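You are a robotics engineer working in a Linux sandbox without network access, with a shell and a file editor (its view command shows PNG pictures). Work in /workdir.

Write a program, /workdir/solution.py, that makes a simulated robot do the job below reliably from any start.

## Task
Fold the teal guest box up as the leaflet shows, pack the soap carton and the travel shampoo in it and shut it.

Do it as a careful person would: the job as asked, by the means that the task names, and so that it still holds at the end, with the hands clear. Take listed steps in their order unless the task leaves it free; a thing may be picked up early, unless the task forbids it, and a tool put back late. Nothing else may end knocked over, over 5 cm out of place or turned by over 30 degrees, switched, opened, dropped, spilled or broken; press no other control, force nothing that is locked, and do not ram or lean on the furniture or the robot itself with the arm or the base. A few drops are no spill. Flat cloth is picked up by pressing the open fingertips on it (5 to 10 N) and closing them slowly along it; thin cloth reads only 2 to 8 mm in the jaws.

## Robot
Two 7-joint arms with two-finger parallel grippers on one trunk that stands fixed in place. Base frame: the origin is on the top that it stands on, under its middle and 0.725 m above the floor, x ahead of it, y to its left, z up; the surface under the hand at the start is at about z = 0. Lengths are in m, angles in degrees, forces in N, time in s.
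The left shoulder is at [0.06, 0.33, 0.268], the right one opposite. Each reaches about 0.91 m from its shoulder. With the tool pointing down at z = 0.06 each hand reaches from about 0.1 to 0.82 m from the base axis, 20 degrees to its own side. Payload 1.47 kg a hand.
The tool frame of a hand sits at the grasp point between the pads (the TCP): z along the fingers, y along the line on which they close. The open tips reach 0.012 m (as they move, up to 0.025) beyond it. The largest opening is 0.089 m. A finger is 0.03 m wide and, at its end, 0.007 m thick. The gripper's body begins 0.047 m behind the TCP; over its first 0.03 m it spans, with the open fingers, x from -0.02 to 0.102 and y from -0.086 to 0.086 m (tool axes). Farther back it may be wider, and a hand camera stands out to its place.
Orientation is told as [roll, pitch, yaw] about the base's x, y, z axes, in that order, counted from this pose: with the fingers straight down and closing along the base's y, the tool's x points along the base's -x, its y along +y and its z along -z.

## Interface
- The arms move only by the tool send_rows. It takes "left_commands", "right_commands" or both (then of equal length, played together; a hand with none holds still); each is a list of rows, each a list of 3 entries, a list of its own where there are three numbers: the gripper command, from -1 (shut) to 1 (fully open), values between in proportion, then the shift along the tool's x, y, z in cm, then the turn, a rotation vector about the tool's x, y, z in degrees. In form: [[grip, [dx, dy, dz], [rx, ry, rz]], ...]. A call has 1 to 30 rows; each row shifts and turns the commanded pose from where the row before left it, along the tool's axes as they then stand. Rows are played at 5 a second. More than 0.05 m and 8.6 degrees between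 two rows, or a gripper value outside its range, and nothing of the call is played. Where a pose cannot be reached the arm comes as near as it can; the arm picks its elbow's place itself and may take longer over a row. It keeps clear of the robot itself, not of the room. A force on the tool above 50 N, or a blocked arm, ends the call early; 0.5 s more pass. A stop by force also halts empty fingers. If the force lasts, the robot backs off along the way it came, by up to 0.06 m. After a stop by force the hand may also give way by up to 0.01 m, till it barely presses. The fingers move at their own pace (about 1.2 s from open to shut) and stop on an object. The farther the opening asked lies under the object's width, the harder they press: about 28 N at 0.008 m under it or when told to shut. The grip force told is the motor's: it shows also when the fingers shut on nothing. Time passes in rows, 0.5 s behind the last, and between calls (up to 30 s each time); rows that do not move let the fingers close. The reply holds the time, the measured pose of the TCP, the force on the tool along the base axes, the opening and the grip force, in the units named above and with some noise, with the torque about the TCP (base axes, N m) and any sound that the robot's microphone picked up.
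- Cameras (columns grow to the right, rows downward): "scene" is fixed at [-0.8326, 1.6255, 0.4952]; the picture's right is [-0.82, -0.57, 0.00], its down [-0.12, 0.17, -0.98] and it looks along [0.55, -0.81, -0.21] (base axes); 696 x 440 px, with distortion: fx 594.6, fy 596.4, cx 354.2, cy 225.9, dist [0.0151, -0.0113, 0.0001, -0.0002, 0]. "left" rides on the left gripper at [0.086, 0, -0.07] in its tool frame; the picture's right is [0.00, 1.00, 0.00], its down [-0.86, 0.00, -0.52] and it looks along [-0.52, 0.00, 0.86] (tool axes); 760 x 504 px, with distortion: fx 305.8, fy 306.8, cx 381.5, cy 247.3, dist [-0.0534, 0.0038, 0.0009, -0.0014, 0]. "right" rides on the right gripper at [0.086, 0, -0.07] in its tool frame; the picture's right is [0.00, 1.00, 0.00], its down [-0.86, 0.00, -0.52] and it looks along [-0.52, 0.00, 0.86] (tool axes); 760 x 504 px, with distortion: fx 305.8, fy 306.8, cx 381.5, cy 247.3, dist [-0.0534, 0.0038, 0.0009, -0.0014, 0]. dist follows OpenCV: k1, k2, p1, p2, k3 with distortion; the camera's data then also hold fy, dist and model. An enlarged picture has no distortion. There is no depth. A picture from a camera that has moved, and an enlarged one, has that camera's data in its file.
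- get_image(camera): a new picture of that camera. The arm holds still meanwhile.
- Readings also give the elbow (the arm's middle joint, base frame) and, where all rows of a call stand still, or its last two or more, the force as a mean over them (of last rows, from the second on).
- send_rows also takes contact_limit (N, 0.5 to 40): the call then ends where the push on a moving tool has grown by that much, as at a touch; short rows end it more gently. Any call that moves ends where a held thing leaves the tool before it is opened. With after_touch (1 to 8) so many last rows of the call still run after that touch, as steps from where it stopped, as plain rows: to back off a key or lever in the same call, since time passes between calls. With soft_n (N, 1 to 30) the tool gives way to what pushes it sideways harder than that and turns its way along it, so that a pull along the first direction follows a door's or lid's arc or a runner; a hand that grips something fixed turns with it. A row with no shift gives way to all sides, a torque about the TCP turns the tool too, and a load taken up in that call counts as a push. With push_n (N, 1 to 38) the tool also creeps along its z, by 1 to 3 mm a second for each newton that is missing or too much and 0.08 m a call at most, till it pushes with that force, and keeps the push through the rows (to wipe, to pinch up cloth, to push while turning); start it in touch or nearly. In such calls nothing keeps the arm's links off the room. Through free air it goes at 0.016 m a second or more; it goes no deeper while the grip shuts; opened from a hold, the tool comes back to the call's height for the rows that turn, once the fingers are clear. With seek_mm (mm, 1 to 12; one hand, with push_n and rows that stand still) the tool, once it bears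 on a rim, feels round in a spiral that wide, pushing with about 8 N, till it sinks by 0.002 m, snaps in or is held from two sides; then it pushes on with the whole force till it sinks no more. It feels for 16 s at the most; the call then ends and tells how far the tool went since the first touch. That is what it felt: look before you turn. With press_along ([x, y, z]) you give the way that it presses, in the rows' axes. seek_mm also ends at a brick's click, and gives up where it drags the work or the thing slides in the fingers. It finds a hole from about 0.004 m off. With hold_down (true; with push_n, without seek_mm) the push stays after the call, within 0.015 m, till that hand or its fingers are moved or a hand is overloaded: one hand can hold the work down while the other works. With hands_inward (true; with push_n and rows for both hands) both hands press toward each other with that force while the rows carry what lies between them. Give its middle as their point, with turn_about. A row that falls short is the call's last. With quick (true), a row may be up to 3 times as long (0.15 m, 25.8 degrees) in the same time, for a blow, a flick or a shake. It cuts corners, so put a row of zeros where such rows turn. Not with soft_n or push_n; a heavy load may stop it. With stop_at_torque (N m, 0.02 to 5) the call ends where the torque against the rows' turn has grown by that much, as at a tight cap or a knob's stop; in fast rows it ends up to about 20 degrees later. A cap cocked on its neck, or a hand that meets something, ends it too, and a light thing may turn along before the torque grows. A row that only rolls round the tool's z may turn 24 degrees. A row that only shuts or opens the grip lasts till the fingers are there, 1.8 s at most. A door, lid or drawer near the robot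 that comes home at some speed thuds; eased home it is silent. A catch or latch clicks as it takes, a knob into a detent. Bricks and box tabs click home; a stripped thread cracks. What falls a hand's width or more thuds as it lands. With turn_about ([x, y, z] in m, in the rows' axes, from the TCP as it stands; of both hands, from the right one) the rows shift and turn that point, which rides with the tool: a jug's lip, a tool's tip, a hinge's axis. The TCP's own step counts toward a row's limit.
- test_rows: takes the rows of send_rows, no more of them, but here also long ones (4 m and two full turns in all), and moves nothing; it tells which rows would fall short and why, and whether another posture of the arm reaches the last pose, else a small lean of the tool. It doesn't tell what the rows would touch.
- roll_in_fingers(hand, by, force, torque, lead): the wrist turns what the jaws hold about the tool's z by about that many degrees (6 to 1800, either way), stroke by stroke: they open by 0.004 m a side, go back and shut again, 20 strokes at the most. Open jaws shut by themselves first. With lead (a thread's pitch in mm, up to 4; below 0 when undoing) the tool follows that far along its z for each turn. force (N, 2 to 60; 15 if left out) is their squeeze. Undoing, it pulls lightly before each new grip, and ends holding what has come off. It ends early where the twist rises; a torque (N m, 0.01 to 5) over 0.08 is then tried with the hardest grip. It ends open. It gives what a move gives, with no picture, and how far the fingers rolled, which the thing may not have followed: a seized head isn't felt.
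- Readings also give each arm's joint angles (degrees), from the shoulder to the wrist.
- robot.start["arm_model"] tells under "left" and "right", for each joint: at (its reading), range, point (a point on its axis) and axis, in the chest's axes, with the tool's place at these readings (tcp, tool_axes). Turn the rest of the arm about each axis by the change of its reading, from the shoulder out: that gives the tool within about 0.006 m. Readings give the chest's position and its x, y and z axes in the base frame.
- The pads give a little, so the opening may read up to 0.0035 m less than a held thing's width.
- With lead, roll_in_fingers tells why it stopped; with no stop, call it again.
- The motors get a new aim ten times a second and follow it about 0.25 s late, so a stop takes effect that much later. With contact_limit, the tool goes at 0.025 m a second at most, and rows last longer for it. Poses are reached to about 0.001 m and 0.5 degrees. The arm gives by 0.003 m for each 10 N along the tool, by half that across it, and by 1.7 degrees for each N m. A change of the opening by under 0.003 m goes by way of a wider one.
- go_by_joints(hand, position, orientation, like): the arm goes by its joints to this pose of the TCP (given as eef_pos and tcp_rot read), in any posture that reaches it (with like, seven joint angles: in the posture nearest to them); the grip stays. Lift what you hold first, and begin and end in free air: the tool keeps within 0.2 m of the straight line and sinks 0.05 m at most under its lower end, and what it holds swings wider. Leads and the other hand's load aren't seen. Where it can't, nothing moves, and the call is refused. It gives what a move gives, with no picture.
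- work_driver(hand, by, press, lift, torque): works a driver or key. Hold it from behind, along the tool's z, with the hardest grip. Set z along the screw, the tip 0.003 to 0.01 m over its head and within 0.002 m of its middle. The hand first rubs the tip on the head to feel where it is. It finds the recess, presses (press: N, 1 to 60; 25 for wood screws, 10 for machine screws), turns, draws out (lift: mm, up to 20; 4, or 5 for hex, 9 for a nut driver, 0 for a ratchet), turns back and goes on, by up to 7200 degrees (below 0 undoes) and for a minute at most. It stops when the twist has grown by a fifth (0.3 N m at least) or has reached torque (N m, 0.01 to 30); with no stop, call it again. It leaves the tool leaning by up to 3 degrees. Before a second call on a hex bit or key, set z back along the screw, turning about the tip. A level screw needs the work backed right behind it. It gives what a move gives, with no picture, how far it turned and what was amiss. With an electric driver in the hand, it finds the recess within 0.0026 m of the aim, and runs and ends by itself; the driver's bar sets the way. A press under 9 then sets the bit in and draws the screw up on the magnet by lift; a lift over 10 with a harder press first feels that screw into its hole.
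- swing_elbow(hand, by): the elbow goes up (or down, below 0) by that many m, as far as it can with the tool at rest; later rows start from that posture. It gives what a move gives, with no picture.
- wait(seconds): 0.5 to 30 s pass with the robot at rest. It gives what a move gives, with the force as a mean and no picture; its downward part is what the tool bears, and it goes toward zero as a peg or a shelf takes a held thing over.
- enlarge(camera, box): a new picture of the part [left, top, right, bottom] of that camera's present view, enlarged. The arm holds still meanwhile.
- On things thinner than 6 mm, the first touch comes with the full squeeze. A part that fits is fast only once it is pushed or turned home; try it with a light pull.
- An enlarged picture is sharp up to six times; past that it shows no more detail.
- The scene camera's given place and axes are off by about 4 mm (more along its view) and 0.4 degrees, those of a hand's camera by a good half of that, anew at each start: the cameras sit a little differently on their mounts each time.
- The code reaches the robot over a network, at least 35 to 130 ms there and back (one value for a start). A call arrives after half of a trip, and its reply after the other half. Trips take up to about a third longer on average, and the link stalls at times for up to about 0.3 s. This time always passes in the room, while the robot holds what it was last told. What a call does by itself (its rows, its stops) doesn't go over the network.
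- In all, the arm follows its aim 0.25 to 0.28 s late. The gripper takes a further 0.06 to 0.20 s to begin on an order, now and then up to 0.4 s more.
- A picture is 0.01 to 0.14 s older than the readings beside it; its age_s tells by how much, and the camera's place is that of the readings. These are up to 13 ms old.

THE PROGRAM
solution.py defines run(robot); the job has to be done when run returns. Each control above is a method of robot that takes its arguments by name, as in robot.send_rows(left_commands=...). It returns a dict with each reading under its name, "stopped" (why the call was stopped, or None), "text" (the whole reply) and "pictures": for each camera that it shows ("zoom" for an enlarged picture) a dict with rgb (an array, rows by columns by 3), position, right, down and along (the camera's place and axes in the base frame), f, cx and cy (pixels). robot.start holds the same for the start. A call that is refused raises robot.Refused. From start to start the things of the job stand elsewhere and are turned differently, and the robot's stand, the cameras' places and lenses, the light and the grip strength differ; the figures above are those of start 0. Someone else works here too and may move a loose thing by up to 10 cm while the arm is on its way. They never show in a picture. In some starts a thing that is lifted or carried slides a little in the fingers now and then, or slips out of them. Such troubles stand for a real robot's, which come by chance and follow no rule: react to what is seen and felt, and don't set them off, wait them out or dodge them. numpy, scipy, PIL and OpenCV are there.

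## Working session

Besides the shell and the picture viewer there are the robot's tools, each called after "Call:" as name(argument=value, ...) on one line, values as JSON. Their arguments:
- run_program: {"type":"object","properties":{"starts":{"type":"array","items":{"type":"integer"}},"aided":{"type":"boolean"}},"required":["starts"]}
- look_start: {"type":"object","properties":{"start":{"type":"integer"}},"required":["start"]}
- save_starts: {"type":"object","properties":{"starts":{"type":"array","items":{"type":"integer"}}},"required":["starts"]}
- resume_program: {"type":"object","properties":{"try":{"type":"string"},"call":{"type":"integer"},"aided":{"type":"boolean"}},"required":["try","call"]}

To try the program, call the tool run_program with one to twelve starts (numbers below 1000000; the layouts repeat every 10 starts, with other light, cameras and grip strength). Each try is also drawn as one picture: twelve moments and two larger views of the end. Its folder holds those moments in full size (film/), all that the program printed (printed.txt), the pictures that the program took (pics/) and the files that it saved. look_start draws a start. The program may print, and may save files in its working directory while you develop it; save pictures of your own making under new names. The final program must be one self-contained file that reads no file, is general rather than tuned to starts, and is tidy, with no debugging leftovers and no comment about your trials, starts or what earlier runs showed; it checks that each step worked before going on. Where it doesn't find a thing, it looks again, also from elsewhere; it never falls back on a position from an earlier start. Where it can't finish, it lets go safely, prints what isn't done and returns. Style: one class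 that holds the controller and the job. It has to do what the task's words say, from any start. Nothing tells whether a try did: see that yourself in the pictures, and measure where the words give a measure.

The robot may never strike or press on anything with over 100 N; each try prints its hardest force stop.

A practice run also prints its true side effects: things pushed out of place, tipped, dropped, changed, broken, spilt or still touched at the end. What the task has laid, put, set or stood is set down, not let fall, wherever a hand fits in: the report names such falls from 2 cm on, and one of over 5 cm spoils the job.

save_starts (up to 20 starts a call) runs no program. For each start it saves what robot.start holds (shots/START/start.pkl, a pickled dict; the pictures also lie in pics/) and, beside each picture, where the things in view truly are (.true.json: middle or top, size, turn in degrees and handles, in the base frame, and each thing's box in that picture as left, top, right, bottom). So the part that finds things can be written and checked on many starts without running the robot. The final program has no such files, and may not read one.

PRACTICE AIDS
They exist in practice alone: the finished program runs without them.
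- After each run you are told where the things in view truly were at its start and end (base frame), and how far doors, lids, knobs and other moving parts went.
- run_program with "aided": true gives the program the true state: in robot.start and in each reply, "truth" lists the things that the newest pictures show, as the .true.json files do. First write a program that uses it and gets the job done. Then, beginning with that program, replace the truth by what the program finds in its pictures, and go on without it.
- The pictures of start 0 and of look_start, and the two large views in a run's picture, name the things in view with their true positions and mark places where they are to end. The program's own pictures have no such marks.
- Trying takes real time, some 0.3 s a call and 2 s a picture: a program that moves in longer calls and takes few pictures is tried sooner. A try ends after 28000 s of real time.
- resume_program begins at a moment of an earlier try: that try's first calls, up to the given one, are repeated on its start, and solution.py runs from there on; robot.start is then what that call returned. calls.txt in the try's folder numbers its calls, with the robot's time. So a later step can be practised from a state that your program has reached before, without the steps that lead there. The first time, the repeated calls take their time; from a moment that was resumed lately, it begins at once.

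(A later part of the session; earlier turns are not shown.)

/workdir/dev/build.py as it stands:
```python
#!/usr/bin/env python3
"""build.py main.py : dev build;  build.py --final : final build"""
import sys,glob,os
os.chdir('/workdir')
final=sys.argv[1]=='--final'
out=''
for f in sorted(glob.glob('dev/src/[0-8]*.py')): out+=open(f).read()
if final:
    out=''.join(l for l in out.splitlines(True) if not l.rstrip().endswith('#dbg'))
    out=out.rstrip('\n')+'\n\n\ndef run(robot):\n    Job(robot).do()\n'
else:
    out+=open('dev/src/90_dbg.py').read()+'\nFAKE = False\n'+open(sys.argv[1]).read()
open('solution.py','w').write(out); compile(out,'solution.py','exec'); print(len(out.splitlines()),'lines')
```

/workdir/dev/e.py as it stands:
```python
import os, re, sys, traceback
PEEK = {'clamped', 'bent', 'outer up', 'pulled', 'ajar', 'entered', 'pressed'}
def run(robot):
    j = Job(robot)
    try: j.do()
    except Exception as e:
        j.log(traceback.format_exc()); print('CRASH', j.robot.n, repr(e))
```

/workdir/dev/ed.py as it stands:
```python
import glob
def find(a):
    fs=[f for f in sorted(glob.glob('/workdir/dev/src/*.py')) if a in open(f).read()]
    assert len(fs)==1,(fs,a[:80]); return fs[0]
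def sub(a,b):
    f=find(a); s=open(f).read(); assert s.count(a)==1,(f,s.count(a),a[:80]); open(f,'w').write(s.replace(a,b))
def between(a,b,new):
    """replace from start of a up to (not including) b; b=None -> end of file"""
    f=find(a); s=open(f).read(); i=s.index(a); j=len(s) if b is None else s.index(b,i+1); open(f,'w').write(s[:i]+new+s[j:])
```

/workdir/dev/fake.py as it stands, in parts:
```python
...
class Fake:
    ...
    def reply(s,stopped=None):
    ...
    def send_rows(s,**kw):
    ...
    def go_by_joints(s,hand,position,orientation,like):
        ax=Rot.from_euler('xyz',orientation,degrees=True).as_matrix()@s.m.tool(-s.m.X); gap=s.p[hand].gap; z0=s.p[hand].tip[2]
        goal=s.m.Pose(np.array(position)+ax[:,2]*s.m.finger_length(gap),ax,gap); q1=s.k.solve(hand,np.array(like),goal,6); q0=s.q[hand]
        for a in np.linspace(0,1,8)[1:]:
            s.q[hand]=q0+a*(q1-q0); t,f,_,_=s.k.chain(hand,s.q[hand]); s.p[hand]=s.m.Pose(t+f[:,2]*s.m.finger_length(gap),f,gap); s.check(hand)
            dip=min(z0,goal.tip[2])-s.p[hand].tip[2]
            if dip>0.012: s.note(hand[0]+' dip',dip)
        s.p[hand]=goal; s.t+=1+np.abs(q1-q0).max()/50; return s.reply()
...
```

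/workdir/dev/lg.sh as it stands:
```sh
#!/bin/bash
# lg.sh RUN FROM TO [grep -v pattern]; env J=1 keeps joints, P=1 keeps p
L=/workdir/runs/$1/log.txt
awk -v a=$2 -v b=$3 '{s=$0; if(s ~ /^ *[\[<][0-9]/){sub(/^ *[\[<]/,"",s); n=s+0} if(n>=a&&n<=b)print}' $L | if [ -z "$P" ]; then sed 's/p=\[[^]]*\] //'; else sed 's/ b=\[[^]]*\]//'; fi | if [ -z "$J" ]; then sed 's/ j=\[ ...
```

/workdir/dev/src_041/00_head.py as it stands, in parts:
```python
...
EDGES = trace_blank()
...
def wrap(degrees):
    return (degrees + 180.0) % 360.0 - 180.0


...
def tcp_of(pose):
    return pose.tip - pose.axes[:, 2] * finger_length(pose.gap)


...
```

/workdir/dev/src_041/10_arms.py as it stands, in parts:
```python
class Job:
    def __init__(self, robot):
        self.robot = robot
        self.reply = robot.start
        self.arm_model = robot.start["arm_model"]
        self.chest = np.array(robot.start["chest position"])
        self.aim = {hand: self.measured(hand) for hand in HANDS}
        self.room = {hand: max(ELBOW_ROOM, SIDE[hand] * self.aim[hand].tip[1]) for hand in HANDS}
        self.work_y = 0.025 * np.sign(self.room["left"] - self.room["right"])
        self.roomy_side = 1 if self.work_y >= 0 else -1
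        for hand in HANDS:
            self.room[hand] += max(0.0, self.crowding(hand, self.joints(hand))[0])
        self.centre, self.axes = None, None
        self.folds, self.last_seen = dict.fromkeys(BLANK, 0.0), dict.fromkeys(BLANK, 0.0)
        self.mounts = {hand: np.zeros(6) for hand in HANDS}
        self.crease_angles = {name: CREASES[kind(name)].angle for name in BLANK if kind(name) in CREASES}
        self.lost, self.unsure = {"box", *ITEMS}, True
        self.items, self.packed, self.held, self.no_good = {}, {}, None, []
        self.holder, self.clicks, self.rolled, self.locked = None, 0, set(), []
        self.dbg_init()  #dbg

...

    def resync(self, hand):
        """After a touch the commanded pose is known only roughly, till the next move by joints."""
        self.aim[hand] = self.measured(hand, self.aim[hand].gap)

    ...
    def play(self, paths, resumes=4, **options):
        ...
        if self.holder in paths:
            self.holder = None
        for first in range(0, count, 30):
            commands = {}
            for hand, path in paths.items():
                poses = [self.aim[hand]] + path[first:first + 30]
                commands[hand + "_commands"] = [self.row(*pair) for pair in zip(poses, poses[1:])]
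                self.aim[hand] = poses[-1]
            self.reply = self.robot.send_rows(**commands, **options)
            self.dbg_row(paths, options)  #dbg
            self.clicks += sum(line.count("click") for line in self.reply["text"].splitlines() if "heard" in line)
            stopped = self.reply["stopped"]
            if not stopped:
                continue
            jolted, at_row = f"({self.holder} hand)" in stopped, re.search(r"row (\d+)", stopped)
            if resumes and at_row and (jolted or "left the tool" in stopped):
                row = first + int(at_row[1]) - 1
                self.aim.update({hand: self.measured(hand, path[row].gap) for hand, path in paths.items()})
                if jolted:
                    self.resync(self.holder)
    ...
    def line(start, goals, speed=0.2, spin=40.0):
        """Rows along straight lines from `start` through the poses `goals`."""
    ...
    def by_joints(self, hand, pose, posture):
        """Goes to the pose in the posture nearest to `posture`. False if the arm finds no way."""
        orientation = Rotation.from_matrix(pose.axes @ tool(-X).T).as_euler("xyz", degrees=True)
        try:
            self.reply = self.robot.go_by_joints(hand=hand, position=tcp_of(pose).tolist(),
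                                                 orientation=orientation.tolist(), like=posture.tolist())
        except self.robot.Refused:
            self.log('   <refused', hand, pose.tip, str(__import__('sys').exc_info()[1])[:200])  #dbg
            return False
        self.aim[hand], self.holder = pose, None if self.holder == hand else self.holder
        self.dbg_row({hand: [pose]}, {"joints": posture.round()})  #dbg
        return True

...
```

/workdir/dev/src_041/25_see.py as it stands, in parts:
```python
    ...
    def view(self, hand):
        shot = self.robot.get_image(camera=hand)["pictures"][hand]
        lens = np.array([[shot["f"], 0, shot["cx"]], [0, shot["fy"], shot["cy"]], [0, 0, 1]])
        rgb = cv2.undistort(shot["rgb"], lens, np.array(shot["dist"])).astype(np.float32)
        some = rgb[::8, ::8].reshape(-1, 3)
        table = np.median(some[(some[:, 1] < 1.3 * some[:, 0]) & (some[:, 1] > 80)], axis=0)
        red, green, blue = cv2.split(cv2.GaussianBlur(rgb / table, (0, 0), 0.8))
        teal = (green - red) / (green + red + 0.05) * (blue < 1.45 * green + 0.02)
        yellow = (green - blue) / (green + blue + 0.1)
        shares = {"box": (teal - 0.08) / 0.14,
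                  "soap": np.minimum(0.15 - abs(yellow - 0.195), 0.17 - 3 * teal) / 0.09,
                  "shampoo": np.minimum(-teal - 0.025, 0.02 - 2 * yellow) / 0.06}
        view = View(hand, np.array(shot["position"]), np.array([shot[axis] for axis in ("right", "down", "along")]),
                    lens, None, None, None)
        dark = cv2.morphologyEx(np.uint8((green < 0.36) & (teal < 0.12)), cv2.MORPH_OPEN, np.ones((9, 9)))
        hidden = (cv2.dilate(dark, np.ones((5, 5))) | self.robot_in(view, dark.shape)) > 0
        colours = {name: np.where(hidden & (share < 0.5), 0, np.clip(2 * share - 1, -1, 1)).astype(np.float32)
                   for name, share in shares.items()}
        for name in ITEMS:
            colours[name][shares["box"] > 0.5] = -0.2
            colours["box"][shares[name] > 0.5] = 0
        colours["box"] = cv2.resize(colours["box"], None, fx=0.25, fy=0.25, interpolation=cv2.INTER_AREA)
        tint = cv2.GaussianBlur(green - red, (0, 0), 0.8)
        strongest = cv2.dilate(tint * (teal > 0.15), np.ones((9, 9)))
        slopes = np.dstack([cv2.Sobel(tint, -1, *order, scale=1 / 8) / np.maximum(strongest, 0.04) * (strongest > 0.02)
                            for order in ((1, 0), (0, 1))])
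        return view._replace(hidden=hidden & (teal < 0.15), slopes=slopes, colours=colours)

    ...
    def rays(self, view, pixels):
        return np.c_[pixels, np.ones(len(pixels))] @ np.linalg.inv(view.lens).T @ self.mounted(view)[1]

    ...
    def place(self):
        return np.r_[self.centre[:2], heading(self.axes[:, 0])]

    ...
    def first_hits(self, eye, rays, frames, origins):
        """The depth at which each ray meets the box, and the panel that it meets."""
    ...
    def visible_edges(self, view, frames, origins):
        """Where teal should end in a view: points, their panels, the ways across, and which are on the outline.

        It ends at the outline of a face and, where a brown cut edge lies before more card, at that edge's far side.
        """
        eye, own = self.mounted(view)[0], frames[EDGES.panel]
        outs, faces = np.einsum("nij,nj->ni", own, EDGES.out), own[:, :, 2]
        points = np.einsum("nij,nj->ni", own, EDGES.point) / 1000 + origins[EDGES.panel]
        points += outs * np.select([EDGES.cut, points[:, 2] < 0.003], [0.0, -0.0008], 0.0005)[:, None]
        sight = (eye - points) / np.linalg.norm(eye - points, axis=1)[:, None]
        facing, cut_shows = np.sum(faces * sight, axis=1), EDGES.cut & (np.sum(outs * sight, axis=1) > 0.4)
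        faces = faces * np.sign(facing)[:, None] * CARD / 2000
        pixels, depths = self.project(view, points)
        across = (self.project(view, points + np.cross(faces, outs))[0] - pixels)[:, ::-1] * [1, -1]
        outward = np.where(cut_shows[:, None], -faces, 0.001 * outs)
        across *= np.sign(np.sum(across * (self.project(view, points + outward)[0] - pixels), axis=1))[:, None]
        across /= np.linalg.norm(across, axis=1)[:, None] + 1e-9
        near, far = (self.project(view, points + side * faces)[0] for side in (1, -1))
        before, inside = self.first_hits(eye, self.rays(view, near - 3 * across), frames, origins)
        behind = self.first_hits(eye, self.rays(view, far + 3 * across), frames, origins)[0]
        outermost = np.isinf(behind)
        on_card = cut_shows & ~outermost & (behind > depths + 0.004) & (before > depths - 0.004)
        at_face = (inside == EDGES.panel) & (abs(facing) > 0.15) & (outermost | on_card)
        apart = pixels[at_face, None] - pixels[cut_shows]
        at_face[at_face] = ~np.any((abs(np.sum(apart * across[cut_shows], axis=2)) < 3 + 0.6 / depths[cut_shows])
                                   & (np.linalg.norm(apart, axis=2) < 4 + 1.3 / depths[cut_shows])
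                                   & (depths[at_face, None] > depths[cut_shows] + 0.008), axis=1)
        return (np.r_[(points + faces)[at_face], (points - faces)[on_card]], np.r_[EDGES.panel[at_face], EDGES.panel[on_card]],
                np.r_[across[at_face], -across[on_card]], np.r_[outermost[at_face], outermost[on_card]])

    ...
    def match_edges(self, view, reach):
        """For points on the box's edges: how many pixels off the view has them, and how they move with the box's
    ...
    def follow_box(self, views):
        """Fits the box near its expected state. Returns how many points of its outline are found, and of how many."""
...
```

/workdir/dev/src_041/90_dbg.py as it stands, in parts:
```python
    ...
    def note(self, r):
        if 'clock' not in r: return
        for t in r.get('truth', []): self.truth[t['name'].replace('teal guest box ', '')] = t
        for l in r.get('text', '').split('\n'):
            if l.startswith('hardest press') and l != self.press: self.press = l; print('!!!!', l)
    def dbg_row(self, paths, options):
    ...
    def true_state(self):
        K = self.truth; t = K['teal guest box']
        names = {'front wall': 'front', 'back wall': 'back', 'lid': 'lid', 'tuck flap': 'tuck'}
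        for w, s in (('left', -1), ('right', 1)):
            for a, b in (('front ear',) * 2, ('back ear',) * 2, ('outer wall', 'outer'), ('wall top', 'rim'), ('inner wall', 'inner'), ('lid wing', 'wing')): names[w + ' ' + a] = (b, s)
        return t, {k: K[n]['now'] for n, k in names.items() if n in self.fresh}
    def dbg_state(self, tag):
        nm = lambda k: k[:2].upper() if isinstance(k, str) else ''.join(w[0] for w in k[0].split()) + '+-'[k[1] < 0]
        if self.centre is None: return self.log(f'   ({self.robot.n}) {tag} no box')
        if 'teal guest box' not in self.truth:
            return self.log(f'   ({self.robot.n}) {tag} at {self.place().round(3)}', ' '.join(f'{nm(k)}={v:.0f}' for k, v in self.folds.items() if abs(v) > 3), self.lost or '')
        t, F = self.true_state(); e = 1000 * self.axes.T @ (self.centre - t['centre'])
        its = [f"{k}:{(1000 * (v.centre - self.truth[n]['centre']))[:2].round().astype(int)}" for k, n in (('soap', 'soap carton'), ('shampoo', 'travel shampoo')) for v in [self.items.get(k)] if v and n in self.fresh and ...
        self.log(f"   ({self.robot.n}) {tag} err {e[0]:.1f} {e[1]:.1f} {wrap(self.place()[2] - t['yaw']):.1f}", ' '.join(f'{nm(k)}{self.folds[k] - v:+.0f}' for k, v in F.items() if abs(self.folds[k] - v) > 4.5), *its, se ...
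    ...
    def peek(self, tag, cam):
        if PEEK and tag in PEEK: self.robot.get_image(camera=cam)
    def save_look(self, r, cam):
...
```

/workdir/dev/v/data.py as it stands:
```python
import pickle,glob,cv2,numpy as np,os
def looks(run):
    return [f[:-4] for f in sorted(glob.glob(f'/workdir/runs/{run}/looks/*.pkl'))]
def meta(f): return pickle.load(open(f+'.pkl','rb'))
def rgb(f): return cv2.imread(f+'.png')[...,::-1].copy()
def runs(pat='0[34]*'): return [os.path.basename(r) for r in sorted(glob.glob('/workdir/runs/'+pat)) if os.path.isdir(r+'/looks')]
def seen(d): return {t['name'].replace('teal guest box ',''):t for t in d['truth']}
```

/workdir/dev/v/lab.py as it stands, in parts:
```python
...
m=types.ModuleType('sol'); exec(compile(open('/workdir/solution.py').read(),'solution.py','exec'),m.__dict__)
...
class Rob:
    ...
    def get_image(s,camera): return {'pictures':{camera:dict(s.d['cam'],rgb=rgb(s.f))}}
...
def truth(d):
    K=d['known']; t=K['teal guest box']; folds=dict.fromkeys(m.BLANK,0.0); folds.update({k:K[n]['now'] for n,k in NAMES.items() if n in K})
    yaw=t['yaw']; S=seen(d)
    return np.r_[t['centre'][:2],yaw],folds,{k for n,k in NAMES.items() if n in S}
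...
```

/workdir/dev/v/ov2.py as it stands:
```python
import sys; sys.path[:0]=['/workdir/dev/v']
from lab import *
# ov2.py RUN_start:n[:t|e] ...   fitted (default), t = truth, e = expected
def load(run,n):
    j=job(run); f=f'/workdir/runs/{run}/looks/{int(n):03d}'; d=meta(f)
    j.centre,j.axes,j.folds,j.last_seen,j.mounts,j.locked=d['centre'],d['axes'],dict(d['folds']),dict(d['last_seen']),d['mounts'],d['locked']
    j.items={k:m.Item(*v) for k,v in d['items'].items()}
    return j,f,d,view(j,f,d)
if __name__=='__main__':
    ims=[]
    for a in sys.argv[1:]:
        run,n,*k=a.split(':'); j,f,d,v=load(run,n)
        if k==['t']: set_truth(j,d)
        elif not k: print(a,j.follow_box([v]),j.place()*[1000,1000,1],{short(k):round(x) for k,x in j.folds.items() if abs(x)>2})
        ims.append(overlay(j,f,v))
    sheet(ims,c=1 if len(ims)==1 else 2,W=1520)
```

```bash
cd /workdir/dev; python3 - <<'EOF'
from ed import *
# 1 dev crash
sub("""        if 'clock' not in r: return
        for t in r.get('truth', []): self.truth[t['name'].replace('teal guest box ', '')] = t
""","""        for t in r.get('truth', []): self.truth[t['name'].replace('teal guest box ', '')] = t
        if 'clock' not in r: return
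""")
sub("""        return t, {k: K[n]['now'] for n, k in names.items() if n in self.fresh}""",
    """        return t, {k: K[n]['now'] for n, k in names.items() if n in self.fresh and n in K}""")
sub("""if v and n in self.fresh and tag == 'survey']""","""if v and n in self.fresh and n in self.truth and tag == 'survey']""")
# 2 clicks
sub("""    def resync(self, hand):""","""    def listen(self, reply):
        \"\"\"Counts the clicks that a reply tells of, and passes it on.\"\"\"
        self.clicks += sum(line.count("click") for line in reply["text"].splitlines() if "heard" in line)
        return reply

    def resync(self, hand):""")
sub("""            self.reply = self.robot.send_rows(**commands, **options)
            self.dbg_row(paths, options)  #dbg
            self.clicks += sum(line.count("click") for line in self.reply["text"].splitlines() if "heard" in line)
""","""            self.reply = self.listen(self.robot.send_rows(**commands, **options))
            self.dbg_row(paths, options)  #dbg
""")
sub("""            self.reply = self.robot.go_by_joints(hand=hand, position=tcp_of(pose).tolist(),
                                                 orientation=orientation.tolist(), like=posture.tolist())
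""","""            self.reply = self.listen(self.robot.go_by_joints(hand=hand, position=tcp_of(pose).tolist(),
                                                             orientation=orientation.tolist(), like=posture.tolist()))
""")
sub("""        shot = self.robot.get_image(camera=hand)["pictures"][hand]""","""        shot = self.listen(self.robot.get_image(camera=hand))["pictures"][hand]""")
sub("""        if PEEK and tag in PEEK: self.robot.get_image(camera=cam)""","""        if PEEK and tag in PEEK: self.listen(self.robot.get_image(camera=cam))""")
sub("""self.holder, self.clicks, self.rolled, self.locked = None, 0, set(), []""","""self.holder, self.clicks, self.rolled, self.locked = None, 0, {}, []""")
# 3 outline points
sub("""        outermost = np.isinf(behind)
        on_card = cut_shows & ~outermost & (behind > depths + 0.004) & (before > depths - 0.004)
        at_face = (inside == EDGES.panel) & (abs(facing) > 0.15) & (outermost | on_card)
""","""        outermost = np.isinf(self.first_hits(eye, self.rays(view, far + 10 * across), frames, origins)[0] + behind * 0)
        on_card = cut_shows & np.isfinite(behind) & (behind > depths + 0.004) & (before > depths - 0.004)
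        at_face = (inside == EDGES.panel) & (abs(facing) > 0.15) & (np.isinf(behind) | on_card)
""")
sub("""        behind = self.first_hits(eye, self.rays(view, far + 3 * across), frames, origins)[0]
        outermost = np.isinf(self.first_hits(eye, self.rays(view, far + 10 * across), frames, origins)[0] + behind * 0)
""","""        behind, beyond = (self.first_hits(eye, self.rays(view, far + out * across), frames, origins)[0] for out in (3, 10))
        outermost = np.isinf(behind) & np.isinf(beyond)
""")
EOF
cd /workdir; python3 dev/build.py dev/e.py; cat dev/v/lab.py
```

```text
1923 lines
import sys,types,time; sys.path[:0]=['/workdir/dev/v','/workdir/dev']
from data import *
from scipy.spatial.transform import Rotation as Rot
cv2.setNumThreads(1)
np.set_printoptions(precision=1,suppress=True,linewidth=220)
m=types.ModuleType('sol'); exec(compile(open('/workdir/solution.py').read(),'solution.py','exec'),m.__dict__)
NAMES={'front wall':'front','back wall':'back','lid':'lid','tuck flap':'tuck'}
for w,s in(('left',-1),('right',1)):
    for a,b in(('front ear',)*2,('back ear',)*2,('outer wall','outer'),('wall top','rim'),('inner wall','inner'),('lid wing','wing')): NAMES[w+' '+a]=(b,s)
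def short(k): return k[0].upper()+k[1] if isinstance(k,str) else ''.join(w[0] for w in k[0].split())+'+-'[k[1]<0]
class Rob:
    Refused=Exception
    def __init__(s,start): s.start=pickle.load(open(f'/workdir/shots/{start%10}/start.pkl','rb'))
    def get_image(s,camera): return {'pictures':{camera:dict(s.d['cam'],rgb=rgb(s.f))}}
def job(run):
    r=Rob(int(run.split('start')[1])); j=m.Job(r); j.robot=r; j.log=lambda *a:None; return j
def view(j,f,d=None):
    d=d or meta(f); j.robot.f,j.robot.d=f,d; j.reply=dict(j.reply)
    for h in m.HANDS:
        p=m.Pose(*d['poses'][h]); j.aim[h]=p; j.reply[h+'_eef_pos']=m.tcp_of(p); j.reply[h+'_gripper_width']=p.gap
        j.reply[h+'_tcp_rot']=Rot.from_matrix(p.axes@m.tool(-m.X).T).as_euler('xyz',degrees=True)
    return j.view(d['hand'])
def truth(d):
    K=d['known']; t=K['teal guest box']; folds=dict.fromkeys(m.BLANK,0.0); folds.update({k:K[n]['now'] for n,k in NAMES.items() if n in K})
    yaw=t['yaw']; S=seen(d)
    return np.r_[t['centre'][:2],yaw],folds,{k for n,k in NAMES.items() if n in S}
def set_truth(j,d):
    p,j.folds,_=truth(d); j.set_frame(p,p[2])
def overlay(j,f,v,zoom=2,reach=6):
    d=meta(f); c=d['cam']; im=cv2.undistort(rgb(f),v.lens,np.array(c['dist']))[...,::-1].copy()
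    im[v.hidden]=(im[v.hidden]*0.7+[60,0,40]).astype(np.uint8)
    im=cv2.resize(im,None,fx=zoom,fy=zoom,interpolation=cv2.INTER_CUBIC); got={}
    def tr(fr,ev,arg):
        if fr.f_code.co_name=='match_edges':
            def loc(fr,ev,arg):
                if ev=='return': got.update(fr.f_locals)
                return loc
            return loc
    sys.settrace(tr); off=j.match_edges(v,reach)[0]; sys.settrace(None)
    for p,a,o,s in zip(got['pixels'],got['across'],off,got['outermost']):
        q=tuple(np.int32(((p+.5)*zoom-.5)*16))
        cv2.circle(im,q,24,(0,0,255) if np.isnan(o) else (0,255,255) if s else (255,0,255),-1,cv2.LINE_AA,4)
        if not np.isnan(o): cv2.line(im,q,tuple(np.int32(((p+a*o*4+.5)*zoom-.5)*16)),(255,255,255),1,cv2.LINE_AA,4)
    cv2.putText(im,f.split('/')[-3]+' '+f[-3:]+' '+d['tag'],(5,22),0,0.7,(0,0,255),2)
    return im
def sheet(ims,c=2,out='/tmp/a.png',W=1600):
    while len(ims)%c: ims.append(0*ims[0])
    s=np.vstack([np.hstack(ims[i:i+c]) for i in range(0,len(ims),c)])
    if s.shape[1]>W: s=cv2.resize(s,None,fx=W/s.shape[1],fy=W/s.shape[1],interpolation=cv2.INTER_AREA)
    cv2.imwrite(out,s)
```

```bash
cd /workdir/dev/v; sed -i "s/return {'pictures':{camera:dict(s.d\['cam'\],rgb=rgb(s.f))}}/return {'text':'','pictures':{camera:dict(s.d['cam'],rgb=rgb(s.f))}}/" lab.py
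cat > t3.py <<'EOF'
import sys; sys.path[:0]=['/workdir/dev/v']
from lab import *
from ov2 import load
from multiprocessing import Pool
PEEK={'survey','pushed','swept','raised','clamped','bent','beside','outer up','shut','pulled','pressed','tuck','ajar','bending','entered','released'}
FIX=len(sys.argv)>2 and sys.argv[2]=='fix'
def one(r):
    out=[]
    for f in looks(r):
        d=meta(f)
        if d['tag'] in PEEK or 'check_item' in d['tag']: continue
        j,f,d,v=load(r,f[-3:])
        if FIX and (d['locked'] or d['tag']=='lock_side'):
            Fo=truth(d)[1]
            if d['tag']=='lock_side' and len(d['locked'])==1 or d['tag']=='lock_walls': j.folds.update(front=84.5,back=88.5)
        iv=j.match_edges(v,4)[3].sum(); got=j.follow_box([v]); T,Fo,S=truth(d); e=1000*j.axes.T@(j.centre-np.r_[T[:2],0])
        out.append((d['tag'],r[-3:],f[-3:],got[0],got[1],iv,e[0],e[1],m.wrap(j.place()[2]-T[2])))
    return out
if __name__=='__main__':
    R=runs(sys.argv[1]+'*'); rows=sum(Pool(2).map(one,R),[])
    tags=sorted({r[0] for r in rows})
    for t in tags:
        q=[r for r in rows if r[0]==t and r[4]>=20]
        if not q: continue
        s=np.array([r[3]/r[4] for r in q]); e=np.array([r[6:9] for r in q]); k=s.argmin()
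        print(f'{t:34s} n={len(q):3d} share min {s.min():.2f} med {np.median(s):.2f} found min {min(r[3] for r in q)} worst {q[k][1:6]} mean {e.mean(0)} max {abs(e).max(0)}')
EOF
time python3 t3.py 041
```

```text
carry                              n= 15 share min 0.90 med 0.97 found min 66 worst ('100', '081', np.int64(111), 124, np.int64(124)) mean [0.5 0.2 0.1] max [2.1 1.4 0.7]
check_box<drag                     n=  4 share min 0.86 med 0.93 found min 144 worst ('109', '055', np.int64(145), 168, np.int64(165)) mean [-0.3  1.2  0. ] max [0.7 2.3 0.7]
check_box<fold_flap                n= 61 share min 0.83 med 0.97 found min 95 worst ('109', '064', np.int64(115), 138, np.int64(138)) mean [-0.1  0.1 -0. ] max [2.  2.  0.8]
check_box<pinch                    n= 72 share min 0.79 med 0.94 found min 23 worst ('104', '420', np.int64(85), 108, np.int64(105)) mean [0.2 0.1 0. ] max [2.2 3.1 0.9]
check_box<shut_lid                 n=  7 share min 0.87 med 0.93 found min 54 worst ('107', '415', np.int64(59), 68, np.int64(72)) mean [-0.2  0.2 -0.1] max [1.1 1.4 0.7]
crease_lid_flaps                   n=  7 share min 0.96 med 0.98 found min 55 worst ('104', '445', np.int64(55), 57, np.int64(57)) mean [ 0.3 -0.4 -0.3] max [1.6 0.9 0.7]
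crease_rim                         n= 20 share min 0.89 med 0.94 found min 83 worst ('104', '266', np.int64(85), 95, np.int64(93)) mean [ 0.  -0.3 -0.1] max [1.8 1.4 0.6]
drag                               n=  4 share min 0.87 med 0.90 found min 141 worst ('109', '053', np.int64(141), 162, np.int64(151)) mean [-0.5  0.9 -0. ] max [1.1 1.3 0.4]
fold_flap                          n= 61 share min 0.60 med 0.95 found min 60 worst ('109', '213', np.int64(67), 112, np.int64(105)) mean [ 0.3 -0.   0. ] max [16.3  7.5  3.4]
lock_side                          n= 18 share min 0.82 med 0.91 found min 23 worst ('117', '248', np.int64(28), 34, np.int64(35)) mean [ 0.   1.9 -0.1] max [1.9 3.6 0.9]
lock_walls                         n=  7 share min 0.79 med 0.80 found min 73 worst ('102', '299', np.int64(76), 96, np.int64(96)) mean [-0.3  0.7 -0. ] max [1.7 1.5 0.9]
overview<crease_lid_flaps          n=  7 share min 0.84 med 0.90 found min 91 worst ('127', '342', np.int64(93), 111, np.int64(111)) mean [0.1 1.  0.1] max [1.1 3.3 0.7]
put_in_box                         n= 14 share min 0.82 med 0.89 found min 41 worst ('106', '315', np.int64(42), 51, np.int64(51)) mean [-0.2  0.7  0.1] max [2.  3.  0.8]
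release                            n= 19 share min 0.87 med 0.91 found min 41 worst ('102', '343', np.int64(67), 77, np.int64(78)) mean [ 0.   0.7 -0. ] max [1.8 3.3 0.8]
shut_lid                           n= 14 share min 0.92 med 0.96 found min 51 worst ('127', '390', np.int64(56), 61, np.int64(62)) mean [-0.3  0.1  0.1] max [1.1 1.8 0.9]
sweep_front_ear                    n= 22 share min 0.90 med 0.95 found min 82 worst ('103', '161', np.int64(82), 91, np.int64(95)) mean [-0.1 -0.1  0.1] max [1.9 1.2 0.8]
sweep_wing                         n= 14 share min 0.82 med 0.88 found min 66 worst ('127', '351', np.int64(66), 80, np.int64(74)) mean [-0.1 -0.1 -0.1] max [2.  1.6 0.6]
real	0m30.796s
user	0m52.843s
sys	0m1.067s
```

```bash
cd /workdir; W=200 dev/lg.sh 041_start109 195 225; cd dev/v; python3 ov2.py 041_start109:213
```

```text
195 fold_flap<crease_once<step l b=[230.6 -0.2 7.2] e=[0.2 -0.8 1.2]/0 F=[-0.1,-1.5,0.0] w=0.1 O=[-3 -4 19] 
196 fold_flap<crease_once<step l b=[164.6 -0.5 38.1] e=[0.5 -0.5 0.5]/0 F=[0.0,0.0,0.3] w=0.1 O=[-4 -5 17] 
197 fold_flap<crease_once<step l b=[169.9 -0.2 37.8] e=[0.2 0.3 0.]/0 F=[0.5,0.1,-0.5] w=0.1 O=[-3 -4 18] 
198 fold_flap<crease_once<step l b=[230.5 -0.8 75.7] e=[0.8 -0.9 -0.3]/0 F=[-0.4,-1.1,0.1] w=0.1 O=[-4 -4 18] 
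 <199> fold_flap: box=[0.289,0.03,0.001] yaw=90.0 tilt=0 FW=82 LFE=87 RBE=84 RFE=84 RIW=7 RWT=-5
 (199) ok 101/115(106) err -0.5 0.9 -0.2 
200 travel<fold_flap<crease_once l b=[230.6 -0.3 75.4] e=[0.3 -0.8 -0.6]/0 F=[1.1,-0.3,-0.6] w=0.1 O=[-3 -4 17] 
 <201> check_box<fold_flap: box=[0.289,0.03,0.001] yaw=90.0 tilt=0 FW=82 LFE=87 RBE=84 RFE=84 RIW=7 RWT=-5
 (201) ok 102/116(116) err -0.4 1.0 -0.4 
202 fold_flap<crease_once<step l b=[231. 0.2 6.5] e=[-0.2 -0.4 0.5]/0 F=[0.3,0.2,0.3] w=0.1 O=[-2 -4 18] 
203 touch_down<lever<fold_flap l b=[230.9 -0.1 0.1] e=[0.1 -0.5 2.1]/0 F=[-0.5,0.2,0.9] w=0.1 O=[-4 -4 17] row 3 (left hand): touch
204 press_against<lever<fold_flap l b=[227.6 0.3 0.2] e=[-0.3 -1.3 0.1]/0 F=[-0.4,0.8,0.1] w=0.1 O=[-3 -4 18] 
205 press_against<lever<fold_flap l b=[226.5 -0.1 0.1] e=[0.1 -0.3 0.]/0 F=[-0.3,-0.4,0.3] w=0.1 O=[-3 -4 18] 
206 press_against<lever<fold_flap l b=[225.9 -0. 0.3] e=[0. 1.6 0.2]/0 F=[2.0,7.3,0.0] w=0.1 O=[-3 -4 17] 
207 lever<fold_flap<crease_once l b=[195. -0.6 47.1] e=[0.6 -0.5 -0.9]/0 F=[-0.4,1.9,0.5] w=0.1 O=[-3 -4 18] 
208 lever<fold_flap<crease_once l b=[236.6 0.6 39.7] e=[-0.6 1.2 -0.1]/0 F=[0.0,0.2,-0.3] w=0.1 O=[-2 -4 16] 
209 fold_flap<crease_once<step l b=[231.3 0.1 5.2] e=[-0.1 -0.1 -0.8]/0 F=[0.3,0.3,0.7] w=0.1 O=[-2 -4 17] 
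210 fold_flap<crease_once<step l b=[165. -0.5 37.1] e=[0.5 -0.1 -0.5]/0 F=[0.0,0.5,0.1] w=0.1 O=[-2 -4 16] 
211 fold_flap<crease_once<step l b=[169. -0.1 37.2] e=[0.1 -0.5 -0.6]/0 F=[0.4,0.7,0.1] w=0.1 O=[-2 -4 17] 
212 fold_flap<crease_once<step l b=[231.3 -1.2 75.8] e=[1.2 -0.1 -0.2]/0 F=[-0.1,-0.8,0.2] w=0.1 O=[-3 -5 20] 
 <213> fold_flap: box=[0.29,0.031,0.001] yaw=90.0 tilt=0 FW=82 LFE=87 RBE=84 RFE=84 RIW=7 RWT=-5
 (213) ok 67/113(107) err 14.2 -5.7 3.0 FR+9 be++6 i++18 
214 rise<carry<step l b=[215. -6.2 79.7] e=[0.6 -0.5 -0.3]/0 F=[-0.2,0.9,0.0] w=0.1 O=[-2 -4 17] 
215 rise<carry<step r b=[-67.4 11.4 74.2] e=[-0.4 0.5 -5.8]/0 F=[0.4,-0.6,-0.4] w=0.2 
216 by_joints<true_up<rise r b=[-67.6 10.7 79.] e=[0.3 0.3 -1.]/0 F=[-0.2,-0.1,0.6] w=0.2 
 <carry left -0.02155588189050891 4
217 rise<travel<park r b=[-67.5 10.6 99.1] e=[0.4 0.4 -0.9]/0 F=[-0.1,0.3,0.0] w=0.2 
218 travel<park<make_room r b=[-295.5 21.1 119.9] e=[-0.9 -0.7 -0.1]/0 F=[0.5,0.3,0.1] w=0.2 
219 rise<travel<pinch l b=[215.1 -6.4 89.2] e=[0.8 -0.4 0.2]/0 F=[0.2,-0.1,0.4] w=0.1 
220 travel<pinch<carry l b=[53.4 -57.6 87.6] e=[-0.7 -1.6 -1.4]/0 F=[-0.9,0.5,-0.1] w=59.6 
 <221> check_box<pinch: box=[0.29,0.031,0.001] yaw=90.0 tilt=0 FW=82 LFE=87 RBE=84 RFE=84 RIW=7 RWT=-5
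 (221) ok 108/132(122) err -1.1 0.8 -0.2 i++18 
 <221> MISHAP the box is not where it was
222 rise<hands_off l b=[72.1 -61. 99.6] e=[0.7 0.1 -0.4]/0 F=[0.5,0.4,0.0] w=59.6 
223 travel<survey l b=[130.9 -9.6 240.1] e=[-0.8 0.8 0.1]/0 F=[0.0,0.2,-0.4] w=88.6 
224 travel<survey r b=[-280.3 -2.9 120.2] e=[1.9 0.4 0.2]/0 F=[0.4,0.0,0.1] w=88.6 
 <route right [0.001]
225 by_joints<travel<survey r b=[-189.5 -11.7 239.7] e=[0.2 0.4 -0.3]/0 F=[0.0,0.0,-0.2] w=88.5 
041_start109:213 (np.int64(67), 112) [294.9703  45.4682  92.9565] {'Fr': 91, 'fe+': 85, 'be+': 90, 'i+': 25, 'fe-': 86}
```

View /tmp/a.png

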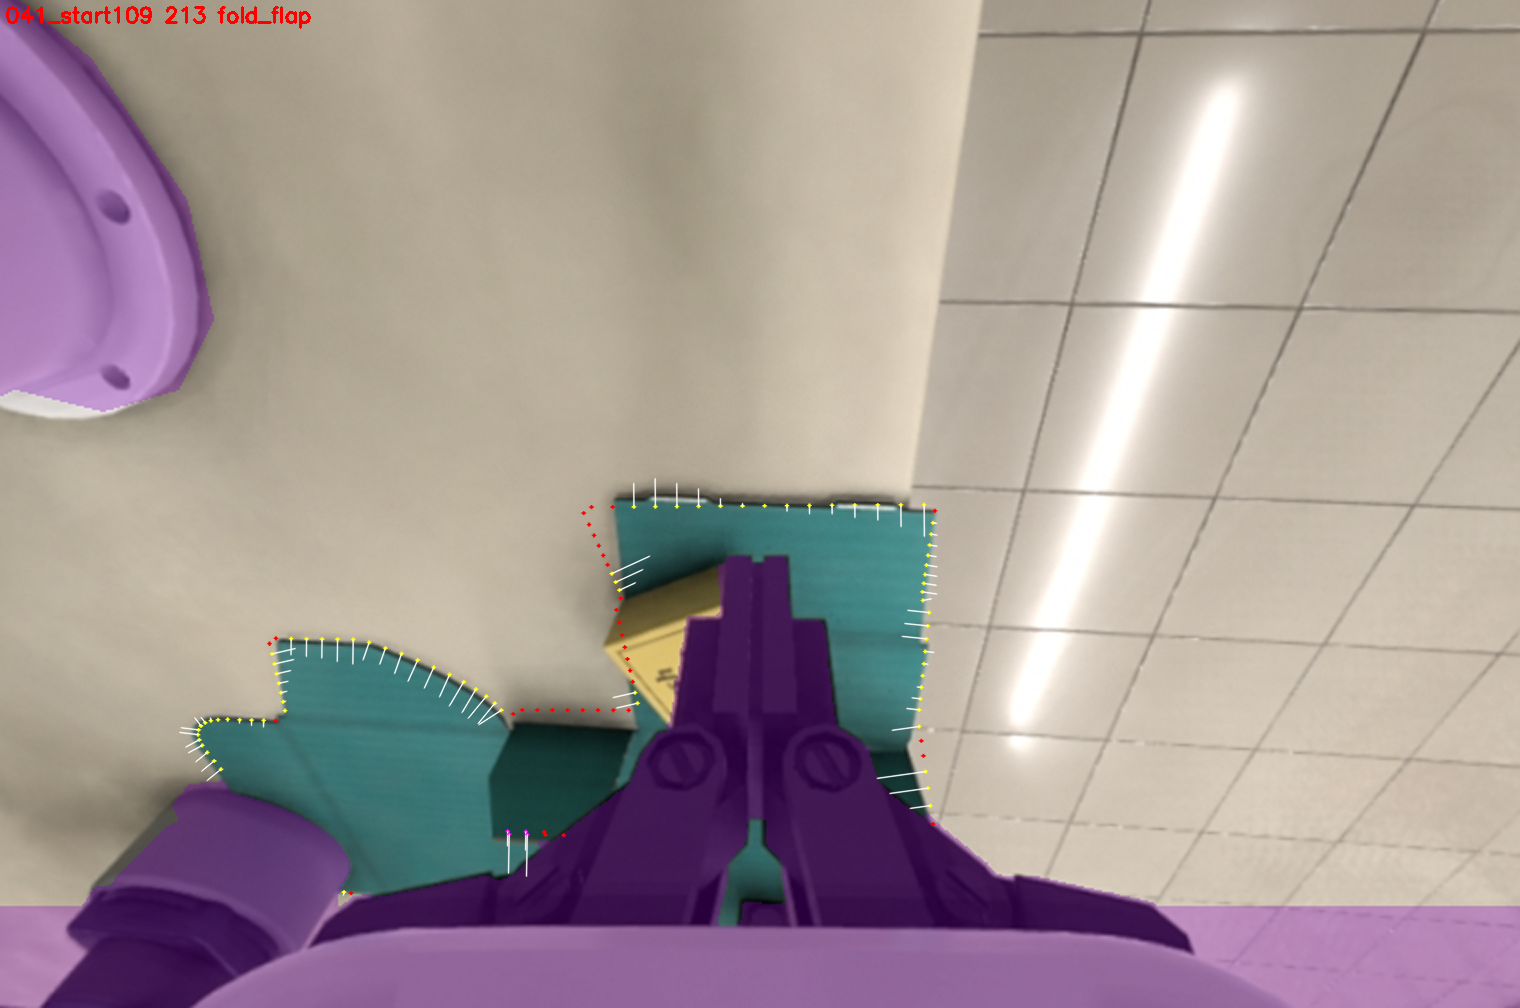

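```bash
cd /workdir; grep -h "<find_box" runs/041_*/log.txt | sed 's/np.float64//g; s/[()]//g' | sort | uniq -c | sort -k3 | head -40; P=1 J=1 W=230 dev/lg.sh 041_start108 12 32; P=1 W=200 dev/lg.sh 041_start109 1 50 | cut -c1-170
```

```text
      2    <find_box [0.84, 0.84]
      2    <find_box [0.85, 0.85]
      2    <find_box [0.87, 0.87]
      1    <find_box [0.88, 0.85]
      2    <find_box [0.88, 0.88]
      6    <find_box [0.89, 0.89]
      3    <find_box [0.89]
      4    <find_box [0.9, 0.9]
      3    <find_box [0.91, 0.91]
      1    <find_box [0.91]
      2    <find_box [0.92, 0.92]
      1    <find_box [0.92]
      1    <find_box [0.93, 0.93]
      6    <find_box [0.93]
      1    <find_box [0.94]
 <12> survey: box=[0.112,-0.145,0.001] yaw=-95.0 tilt=0
 <find_box [np.float64(0.93)]
 <item shampoo [0.196 -0.366 52.142] 0.042 merit 499 area 634
 <item shampoo [0.197 -0.36 48.211] 0.022 merit 360 area 511
 <item soap [0.236 0.242 173.083] 0.052 merit 16705 area 18327
 <item soap [0.24 0.239 189.018] 0.024 merit 11508 area 16060
 (12) survey err 0.1 -1.2 -0.3 soap:[1 -1] shampoo:[-1 1] 
 <12> DONE find the box,the soap and the shampoo
 <test left [0.236 0.242 0.091] every row is in reach
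 <test left [0.236 0.242 0.011] left hand would fall short: row 1 (row 1: the arm would meet the robot's body; short by 0.029 m and 10.0 degrees; another posture of the arm reaches the last pose)
 <way soap ('left',1,0) -0.005
 <test left [0.236 0.242 0.091] every row is in reach
 <test left [0.236 0.242 0.011] every row is in reach
 <way soap ('left',-1,0) -0.005
 <way soap ('left',1,15) -1.024
 <test left [0.256 0.24 0.084] every row is in reach
 <test left [0.236 0.242 0.007] every row is in reach
 <way soap ('left',1,-15) 0.011
 <pick soap left 1 -15
19 travel<pick<move_away l p=[0.29 0.139 0.21] e=[0.3 -0.6 0.2]/0 F=[0.3,-0.6,-0.6] w=78.1 j=[-3 -43 35 147 24 72 107] 
 <route left [0.001]
20 by_joints<travel<pick l p=[0.256 0.24 0.1] e=[-0. 0.5 0.]/0 F=[0.6,0.0,-0.3] w=78.1 j=[-33 -46 54 159 37 74 162] 
21 travel<pick<move_away l p=[0.256 0.24 0.084] e=[0.3 -0.1 -0.3]/0 F=[0.2,0.6,-0.4] w=78.1 j=[-33 -44 57 160 38 71 162] 
 <22> check_item<pick: box=[0.112,-0.145,0.001] yaw=-95.0 tilt=0
 <item soap [0.233 0.241 171.884] 0.052 merit 13926 area 14012
 <item soap [0.231 0.242 9.532] 0.024 merit 7136 area 9460
 <item soap [0.233 0.241 172.23] 0.052 merit 13926 area 14012
23 pick<move_away l p=[0.245 0.24 0.051] e=[-0.4 0.1 0.6]/0 F=[1.0,-0.2,0.7] w=78.1 j=[-33 -40 62 164 42 64 162] 
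24 pick<move_away l p=[0.233 0.241 0.007] e=[0.1 -0.6 0.2]/0 F=[-0.1,-0.5,-0.2] w=78.1 j=[-27 -22 59 169 35 44 170] 
25 set_gap<pick<move_away l p=[0.233 0.241 0.006] e=[0.1 -0.2 -0.5]/0 F=[-0.4,-0.6,-1.4] w=52.0 j=[-26 -24 57 168 36 47 169] 
26 pick<move_away l p=[0.244 0.24 0.057] e=[0.7 -0.1 1.4]/0 F=[0.6,-0.5,-0.5] w=52.0 j=[-23 -35 49 164 33 61 168] 
27 rise<travel<bring_over l p=[0.244 0.24 0.06] e=[-0. 0.3 0.4]/0 F=[-0.3,0.2,-0.5] w=52.0 j=[-22 -36 49 164 33 62 168] 
 <route left [0.001]
 <refused left [0.2895 0.345 0.06] it found no way there; nothing moved
29 by_joints<travel<bring_over l p=[0.29 0.3 0.2] e=[0.4 -0.1 -0.]/0 F=[0.6,-0.1,-1.5] w=52.0 j=[-4 -52 9 157 7 74 0] 
30 by_joints<travel<bring_over l p=[0.291 0.344 0.063] e=[1.7 -1.3 2.6]/2 F=[0.1,0.1,-0.7] w=42.4 j=[-24 -32 10 171 27 48 -124] ft hand): the held thing left the tool heard: thud
 <30> MISHAP the left arm did not get where it was sent
31 rise<hands_off l p=[0.292 0.343 0.101] e=[0.3 -0.5 1.]/0 F=[0.7,0.4,0.2] w=42.4 j=[-25 -40 9 168 24 58 -121] 
32 travel<survey r p=[0.3 -0.159 0.24] e=[-0.3 0.6 -0.1]/0 F=[-0.5,0.1,0.0] w=89.0 j=[55 -38 -16 145 -10 72 45] 
1 by_joints<travel<survey r p=[0.347 -0.059 0.314] b= e=[-0. 0.1 -0.5]/0 F=[-0.3,0.2,-0.4] w=88.8 
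2 by_joints<travel<survey r p=[0.3 -0.16 0.305] b= e=[0.1 -0.4 -0.]/0 F=[0.9,0.1,0.6] w=88.8 
3 travel<survey r p=[0.299 -0.159 0.24] b= e=[-0.6 0.6 -0.3]/0 F=[-0.1,-0.4,1.3] w=88.8 
4 travel<survey l p=[0.299 0.159 0.24] b= e=[-1.2 -1.4 0.2]/0 F=[-0.4,-0.2,-0.4] w=88.7 
 <5> survey: box=[0.213,0.253,0.001] yaw=62.0 tilt=0
 <6> survey: box=[0.213,0.253,0.001] yaw=62.0 tilt=0
7 by_joints<true_up<rise l p=[0.3 0.16 0.24] b= e=[-0.3 0.1 0.4]/0 F=[0.3,0.6,-0.1] w=88.7 
8 travel<survey l p=[0.29 0.14 0.209] b= e=[-0. 0. -1.4]/0 F=[-0.7,1.2,-0.5] w=88.7 
 <route right [0.001]
9 by_joints<travel<survey r p=[0.29 -0.14 0.24] b= e=[-0. -0.1 -0.1]/0 F=[0.3,0.6,0.1] w=88.8 
10 travel<survey r p=[0.29 -0.14 0.209] b= e=[0.4 -0.2 -1.2]/0 F=[-0.5,-1.2,-0.1] w=88.8 
 <11> survey: box=[0.213,0.253,0.001] yaw=62.0 tilt=0
 <12> survey: box=[0.213,0.253,0.001] yaw=62.0 tilt=0
 <find_box [np.float64(0.93)]
 <item shampoo [0.01 0.611 127.849] 0.042 merit 155 area 171
 <item shampoo [-0.04 0.672 129.111] 0.022 merit 0 area 0
 <item soap [0.03 -0.116 272.372] 0.052 merit 11689 area 12114
 <item soap [0.045 -0.117 273.037] 0.024 merit 9742 area 12716
 (12) survey err 0.4 -0.5 -0.5 soap:[-1 1] {'shampoo'}
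13 travel<survey l p=[0.3 0.299 0.3] e=[0.4 -0.7 0.4]/0 F=[0.4,0.1,-0.5] w=88.7 
 <route right [0.001]
14 by_joints<travel<survey r p=[0.3 -0.3 0.3] e=[0.3 0.4 0.3]/0 F=[-0.2,-0.7,-0.9] w=88.8 
 <15> survey: box=[0.213,0.253,0.001] yaw=62.0 tilt=0
 <16> survey: box=[0.213,0.253,0.001] yaw=62.0 tilt=0
 <item shampoo [0.008 0.611 126.799] 0.042 merit 251 area 273
 <item shampoo [0.016 0.617 134.007] 0.022 merit -11 area 25
 (16) survey err 0.4 -0.5 -0.5 soap:[-1 1] {'shampoo'}
17 travel<survey l p=[0.372 0.15 0.329] e=[2.3 -0. -1.2]/0 F=[-0.3,-0.3,0.0] w=88.7 
18 travel<survey r p=[0.37 -0.151 0.33] e=[-0.5 -0.9 0.2]/0 F=[0.3,-0.4,0.9] w=88.8 
 <19> survey: box=[0.213,0.253,0.001] yaw=62.0 tilt=0
 <20> survey: box=[0.213,0.253,0.001] yaw=62.0 tilt=0
 <item shampoo [0.009 0.612 127.004] 0.042 merit 398 area 434
 <item shampoo [-0.041 0.685 133.856] 0.022 merit -16 area 28
 (20) survey err 0.4 -0.5 -0.5 soap:[-1 1] shampoo:[2 1] 
 <20> DONE find the box,the soap and the shampoo
 <way soap ('right',1,0) -0.124
 <way soap ('right',-1,0) -1.05
 <way soap ('right',1,15) -1.249
 <way soap ('right',1,-15) -1.048
 <way soap ('right',-1,15) -1.026
 <way soap ('right',-1,-15) -1.047
21 travel<park<make_room r p=[0.29 -0.344 0.119] e=[-0.1 0.7 -0.9]/0 F=[-0.6,-0.2,0.2] w=88.8 
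 <test left [0.03 -0.116 0.091] every row is in reach
 <test left [0.03 -0.116 0.011] every row is in reach
 <way soap ('left',1,0) -0.003
 <way soap ('left',-1,0) -1.05
 <way soap ('right',1,30) -1.064
 <way soap ('right',1,-30) -1.05
 <way soap ('right',-1,30) -1.054
 <way soap ('right',-1,-30) -1.05
 <test left [0.031 -0.136 0.084] left hand would fall short: row 1 (row 1: the arm would meet the other arm; short by 0.063 m and 14.0 degrees; no clear posture reaches t
 <way soap ('left',1,15) -0.513
 <way soap ('left',1,-15) -1.048
 <way soap ('left',-1,15) -1.026
 <way soap ('left',-1,-15) -1.047
 <way soap ('right',1,42) -1.071
 <way soap ('right',1,-42) -1.045
 <way soap ('right',-1,42) -1.056
 <way soap ('right',-1,-42) -1.049
 <way soap ('right',1,52) -1.066
 <way soap ('right',1,-52) -1.05
 <way soap ('right',-1,52) -1.072
 <way soap ('right',-1,-52) -1.05
 <way soap ('left',1,30) -1.064
 <way soap ('left',1,-30) -1.05
 <way soap ('left',-1,30) -1.054
 <way soap ('left',-1,-30) -1.05
 <way soap ('left',1,42) -1.071
 <way soap ('left',1,-42) -1.045
 <way soap ('left',-1,42) -1.056
 <way soap ('left',-1,-42) -1.049
 <way soap ('left',1,52) -1.066
 <way soap ('left',1,-52) -1.05
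 <way soap ('left',-1,52) -1.072
 <way soap ('left',-1,-52) -1.05
 <pick soap left 1 0
25 by_joints<true_up<rise l p=[0.37 0.149 0.33] e=[0.1 -0.6 0.]/0 F=[-0.7,-0.3,-0.2] w=88.7 
26 travel<pick<move_away l p=[0.028 -0.115 0.091] e=[-1.4 0.5 0.3]/0 F=[0.3,0.5,-0.1] w=78.2 
 <27> check_item<pick: box=[0.213,0.253,0.001] yaw=62.0 tilt=0
 <item soap [0.031 -0.118 272.512] 0.052 merit 12029 area 12163
 <item soap [0.03 -0.12 292.875] 0.024 merit 7537 area 8478
 <item soap [0.031 -0.118 272.489] 0.052 merit 12059 area 12127
28 pick<move_away l p=[0.03 -0.117 0.056] e=[-0.5 0.7 -0.3]/0 F=[-0.2,-0.6,-0.4] w=78.2 
29 pick<move_away l p=[0.031 -0.117 0.011] e=[0.1 0.5 0.4]/0 F=[-0.2,0.1,-0.6] w=78.2 
30 set_gap<pick<move_away l p=[0.03 -0.117 0.011] e=[-0.4 0.5 0.3]/0 F=[0.8,0.6,0.1] w=52.2 
31 pick<move_away l p=[0.031 -0.116 0.06] e=[0.1 1.6 -0.7]/0 F=[0.8,0.3,-1.8] w=52.2 
32 by_joints<true_up<rise l p=[0.031 -0.118 0.061] e=[-0.3 0.1 -0.1]/0 F=[-0.5,0.0,-0.6] w=52.2 
33 travel<bring_over<put_aside l p=[0.278 0.404 0.06] e=[0.4 -0.9 -0.8]/0 F=[0.2,0.6,-0.3] w=52.2 
34 touch_down<put_aside<move_away l p=[0.278 0.405 0.012] e=[0.9 -0.2 4.6]/0 F=[-1.0,0.0,2.2] w=52.2 row 11 (left hand): touch
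35 set_gap<release<put_aside l p=[0.278 0.405 0.011] e=[1. -0.1 -0.5]/0 F=[-1.5,0.5,-0.3] w=57.5 
36 rise<release<put_aside l p=[0.279 0.403 0.101] e=[1.5 -1.8 1.2]/0 F=[0.3,0.7,-0.2] w=57.5 
37 by_joints<true_up<rise l p=[0.277 0.405 0.1] e=[-0.3 0.2 -0.1]/0 F=[0.6,0.1,0.2] w=57.5 
 <38> release: box=[0.214,0.253,0.001] yaw=62.0 tilt=0
 (38) ok 169/191(193) err -1.0 1.1 -0.5 {'soap'}
 <item soap [0.278 0.402 90.104] 0.052 merit 10519 area 10551
 <item soap [0.28 0.409 113.959] 0.024 merit 6714 area 7426
 <item soap [0.278 0.402 90.135] 0.052 merit 10519 area 10551
 <38> DONE clear the work place
 <route right [0.008,0.023,0.002]
39 by_joints<travel<drag r p=[0.282 -0.062 0.121] e=[-0.4 0.9 0.2]/0 F=[-0.3,0.4,1.4] w=88.8 
40 by_joints<travel<drag r p=[0.274 0.219 0.102] e=[-0.3 -0.2 0.]/0 F=[0.0,-1.4,-0.1] w=88.8 
 <41> check_box<drag: box=[0.214,0.253,0.001] yaw=62.0 tilt=0
 (41) ok 180/201(200) err -0.1 2.3 -0.4 
42 drag<raise_a_handle r p=[0.275 0.219 0.013] e=[1. -0.1 1.]/0 F=[-0.1,-0.4,0.5] w=88.8 
43 touch_down<drag<raise_a_handle r p=[0.274 0.219 0.002] e=[0.2 -0.7 5.2]/0 F=[0.4,-0.4,0.5] w=88.8 row 5 (right hand): touch
44 drag<raise_a_handle r p=[0.262 0.157 0.002] e=[1. 4.1 4.3]/1 F=[-0.3,2.7,5.3] w=89.0 
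45 rise<drag<raise_a_handle r p=[0.262 0.152 0.1] e=[0.9 -0.2 0.4]/0 F=[0.3,-0.4,-0.8] w=88.9 
 <46> drag: box=[0.212,0.22,0.001] yaw=60.0 tilt=0
 (46) ok 177/202(208) err 0.3 0.7 -0.4 
47 travel<drag<raise_a_handle r p=[0.269 0.21 0.105] e=[0.3 0.3 2.6]/0 F=[-0.2,0.5,0.1] w=88.9 
 <48> check_box<drag: box=[0.212,0.22,0.001] yaw=60.0 tilt=0
 (48) ok 198/226(225) err -0.6 1.2 -0.4 
49 drag<raise_a_handle r p=[0.272 0.211 0.012] e=[2.4 0.8 0.]/0 F=[-0.2,0.9,1.0] w=88.9 
50 touch_down<drag<raise_a_handle r p=[0.27 0.21 0.002] e=[1.3 0.5 5.1]/0 F=[-0.3,0.6,0.0] w=88.9 row 5 (right hand): touch
```

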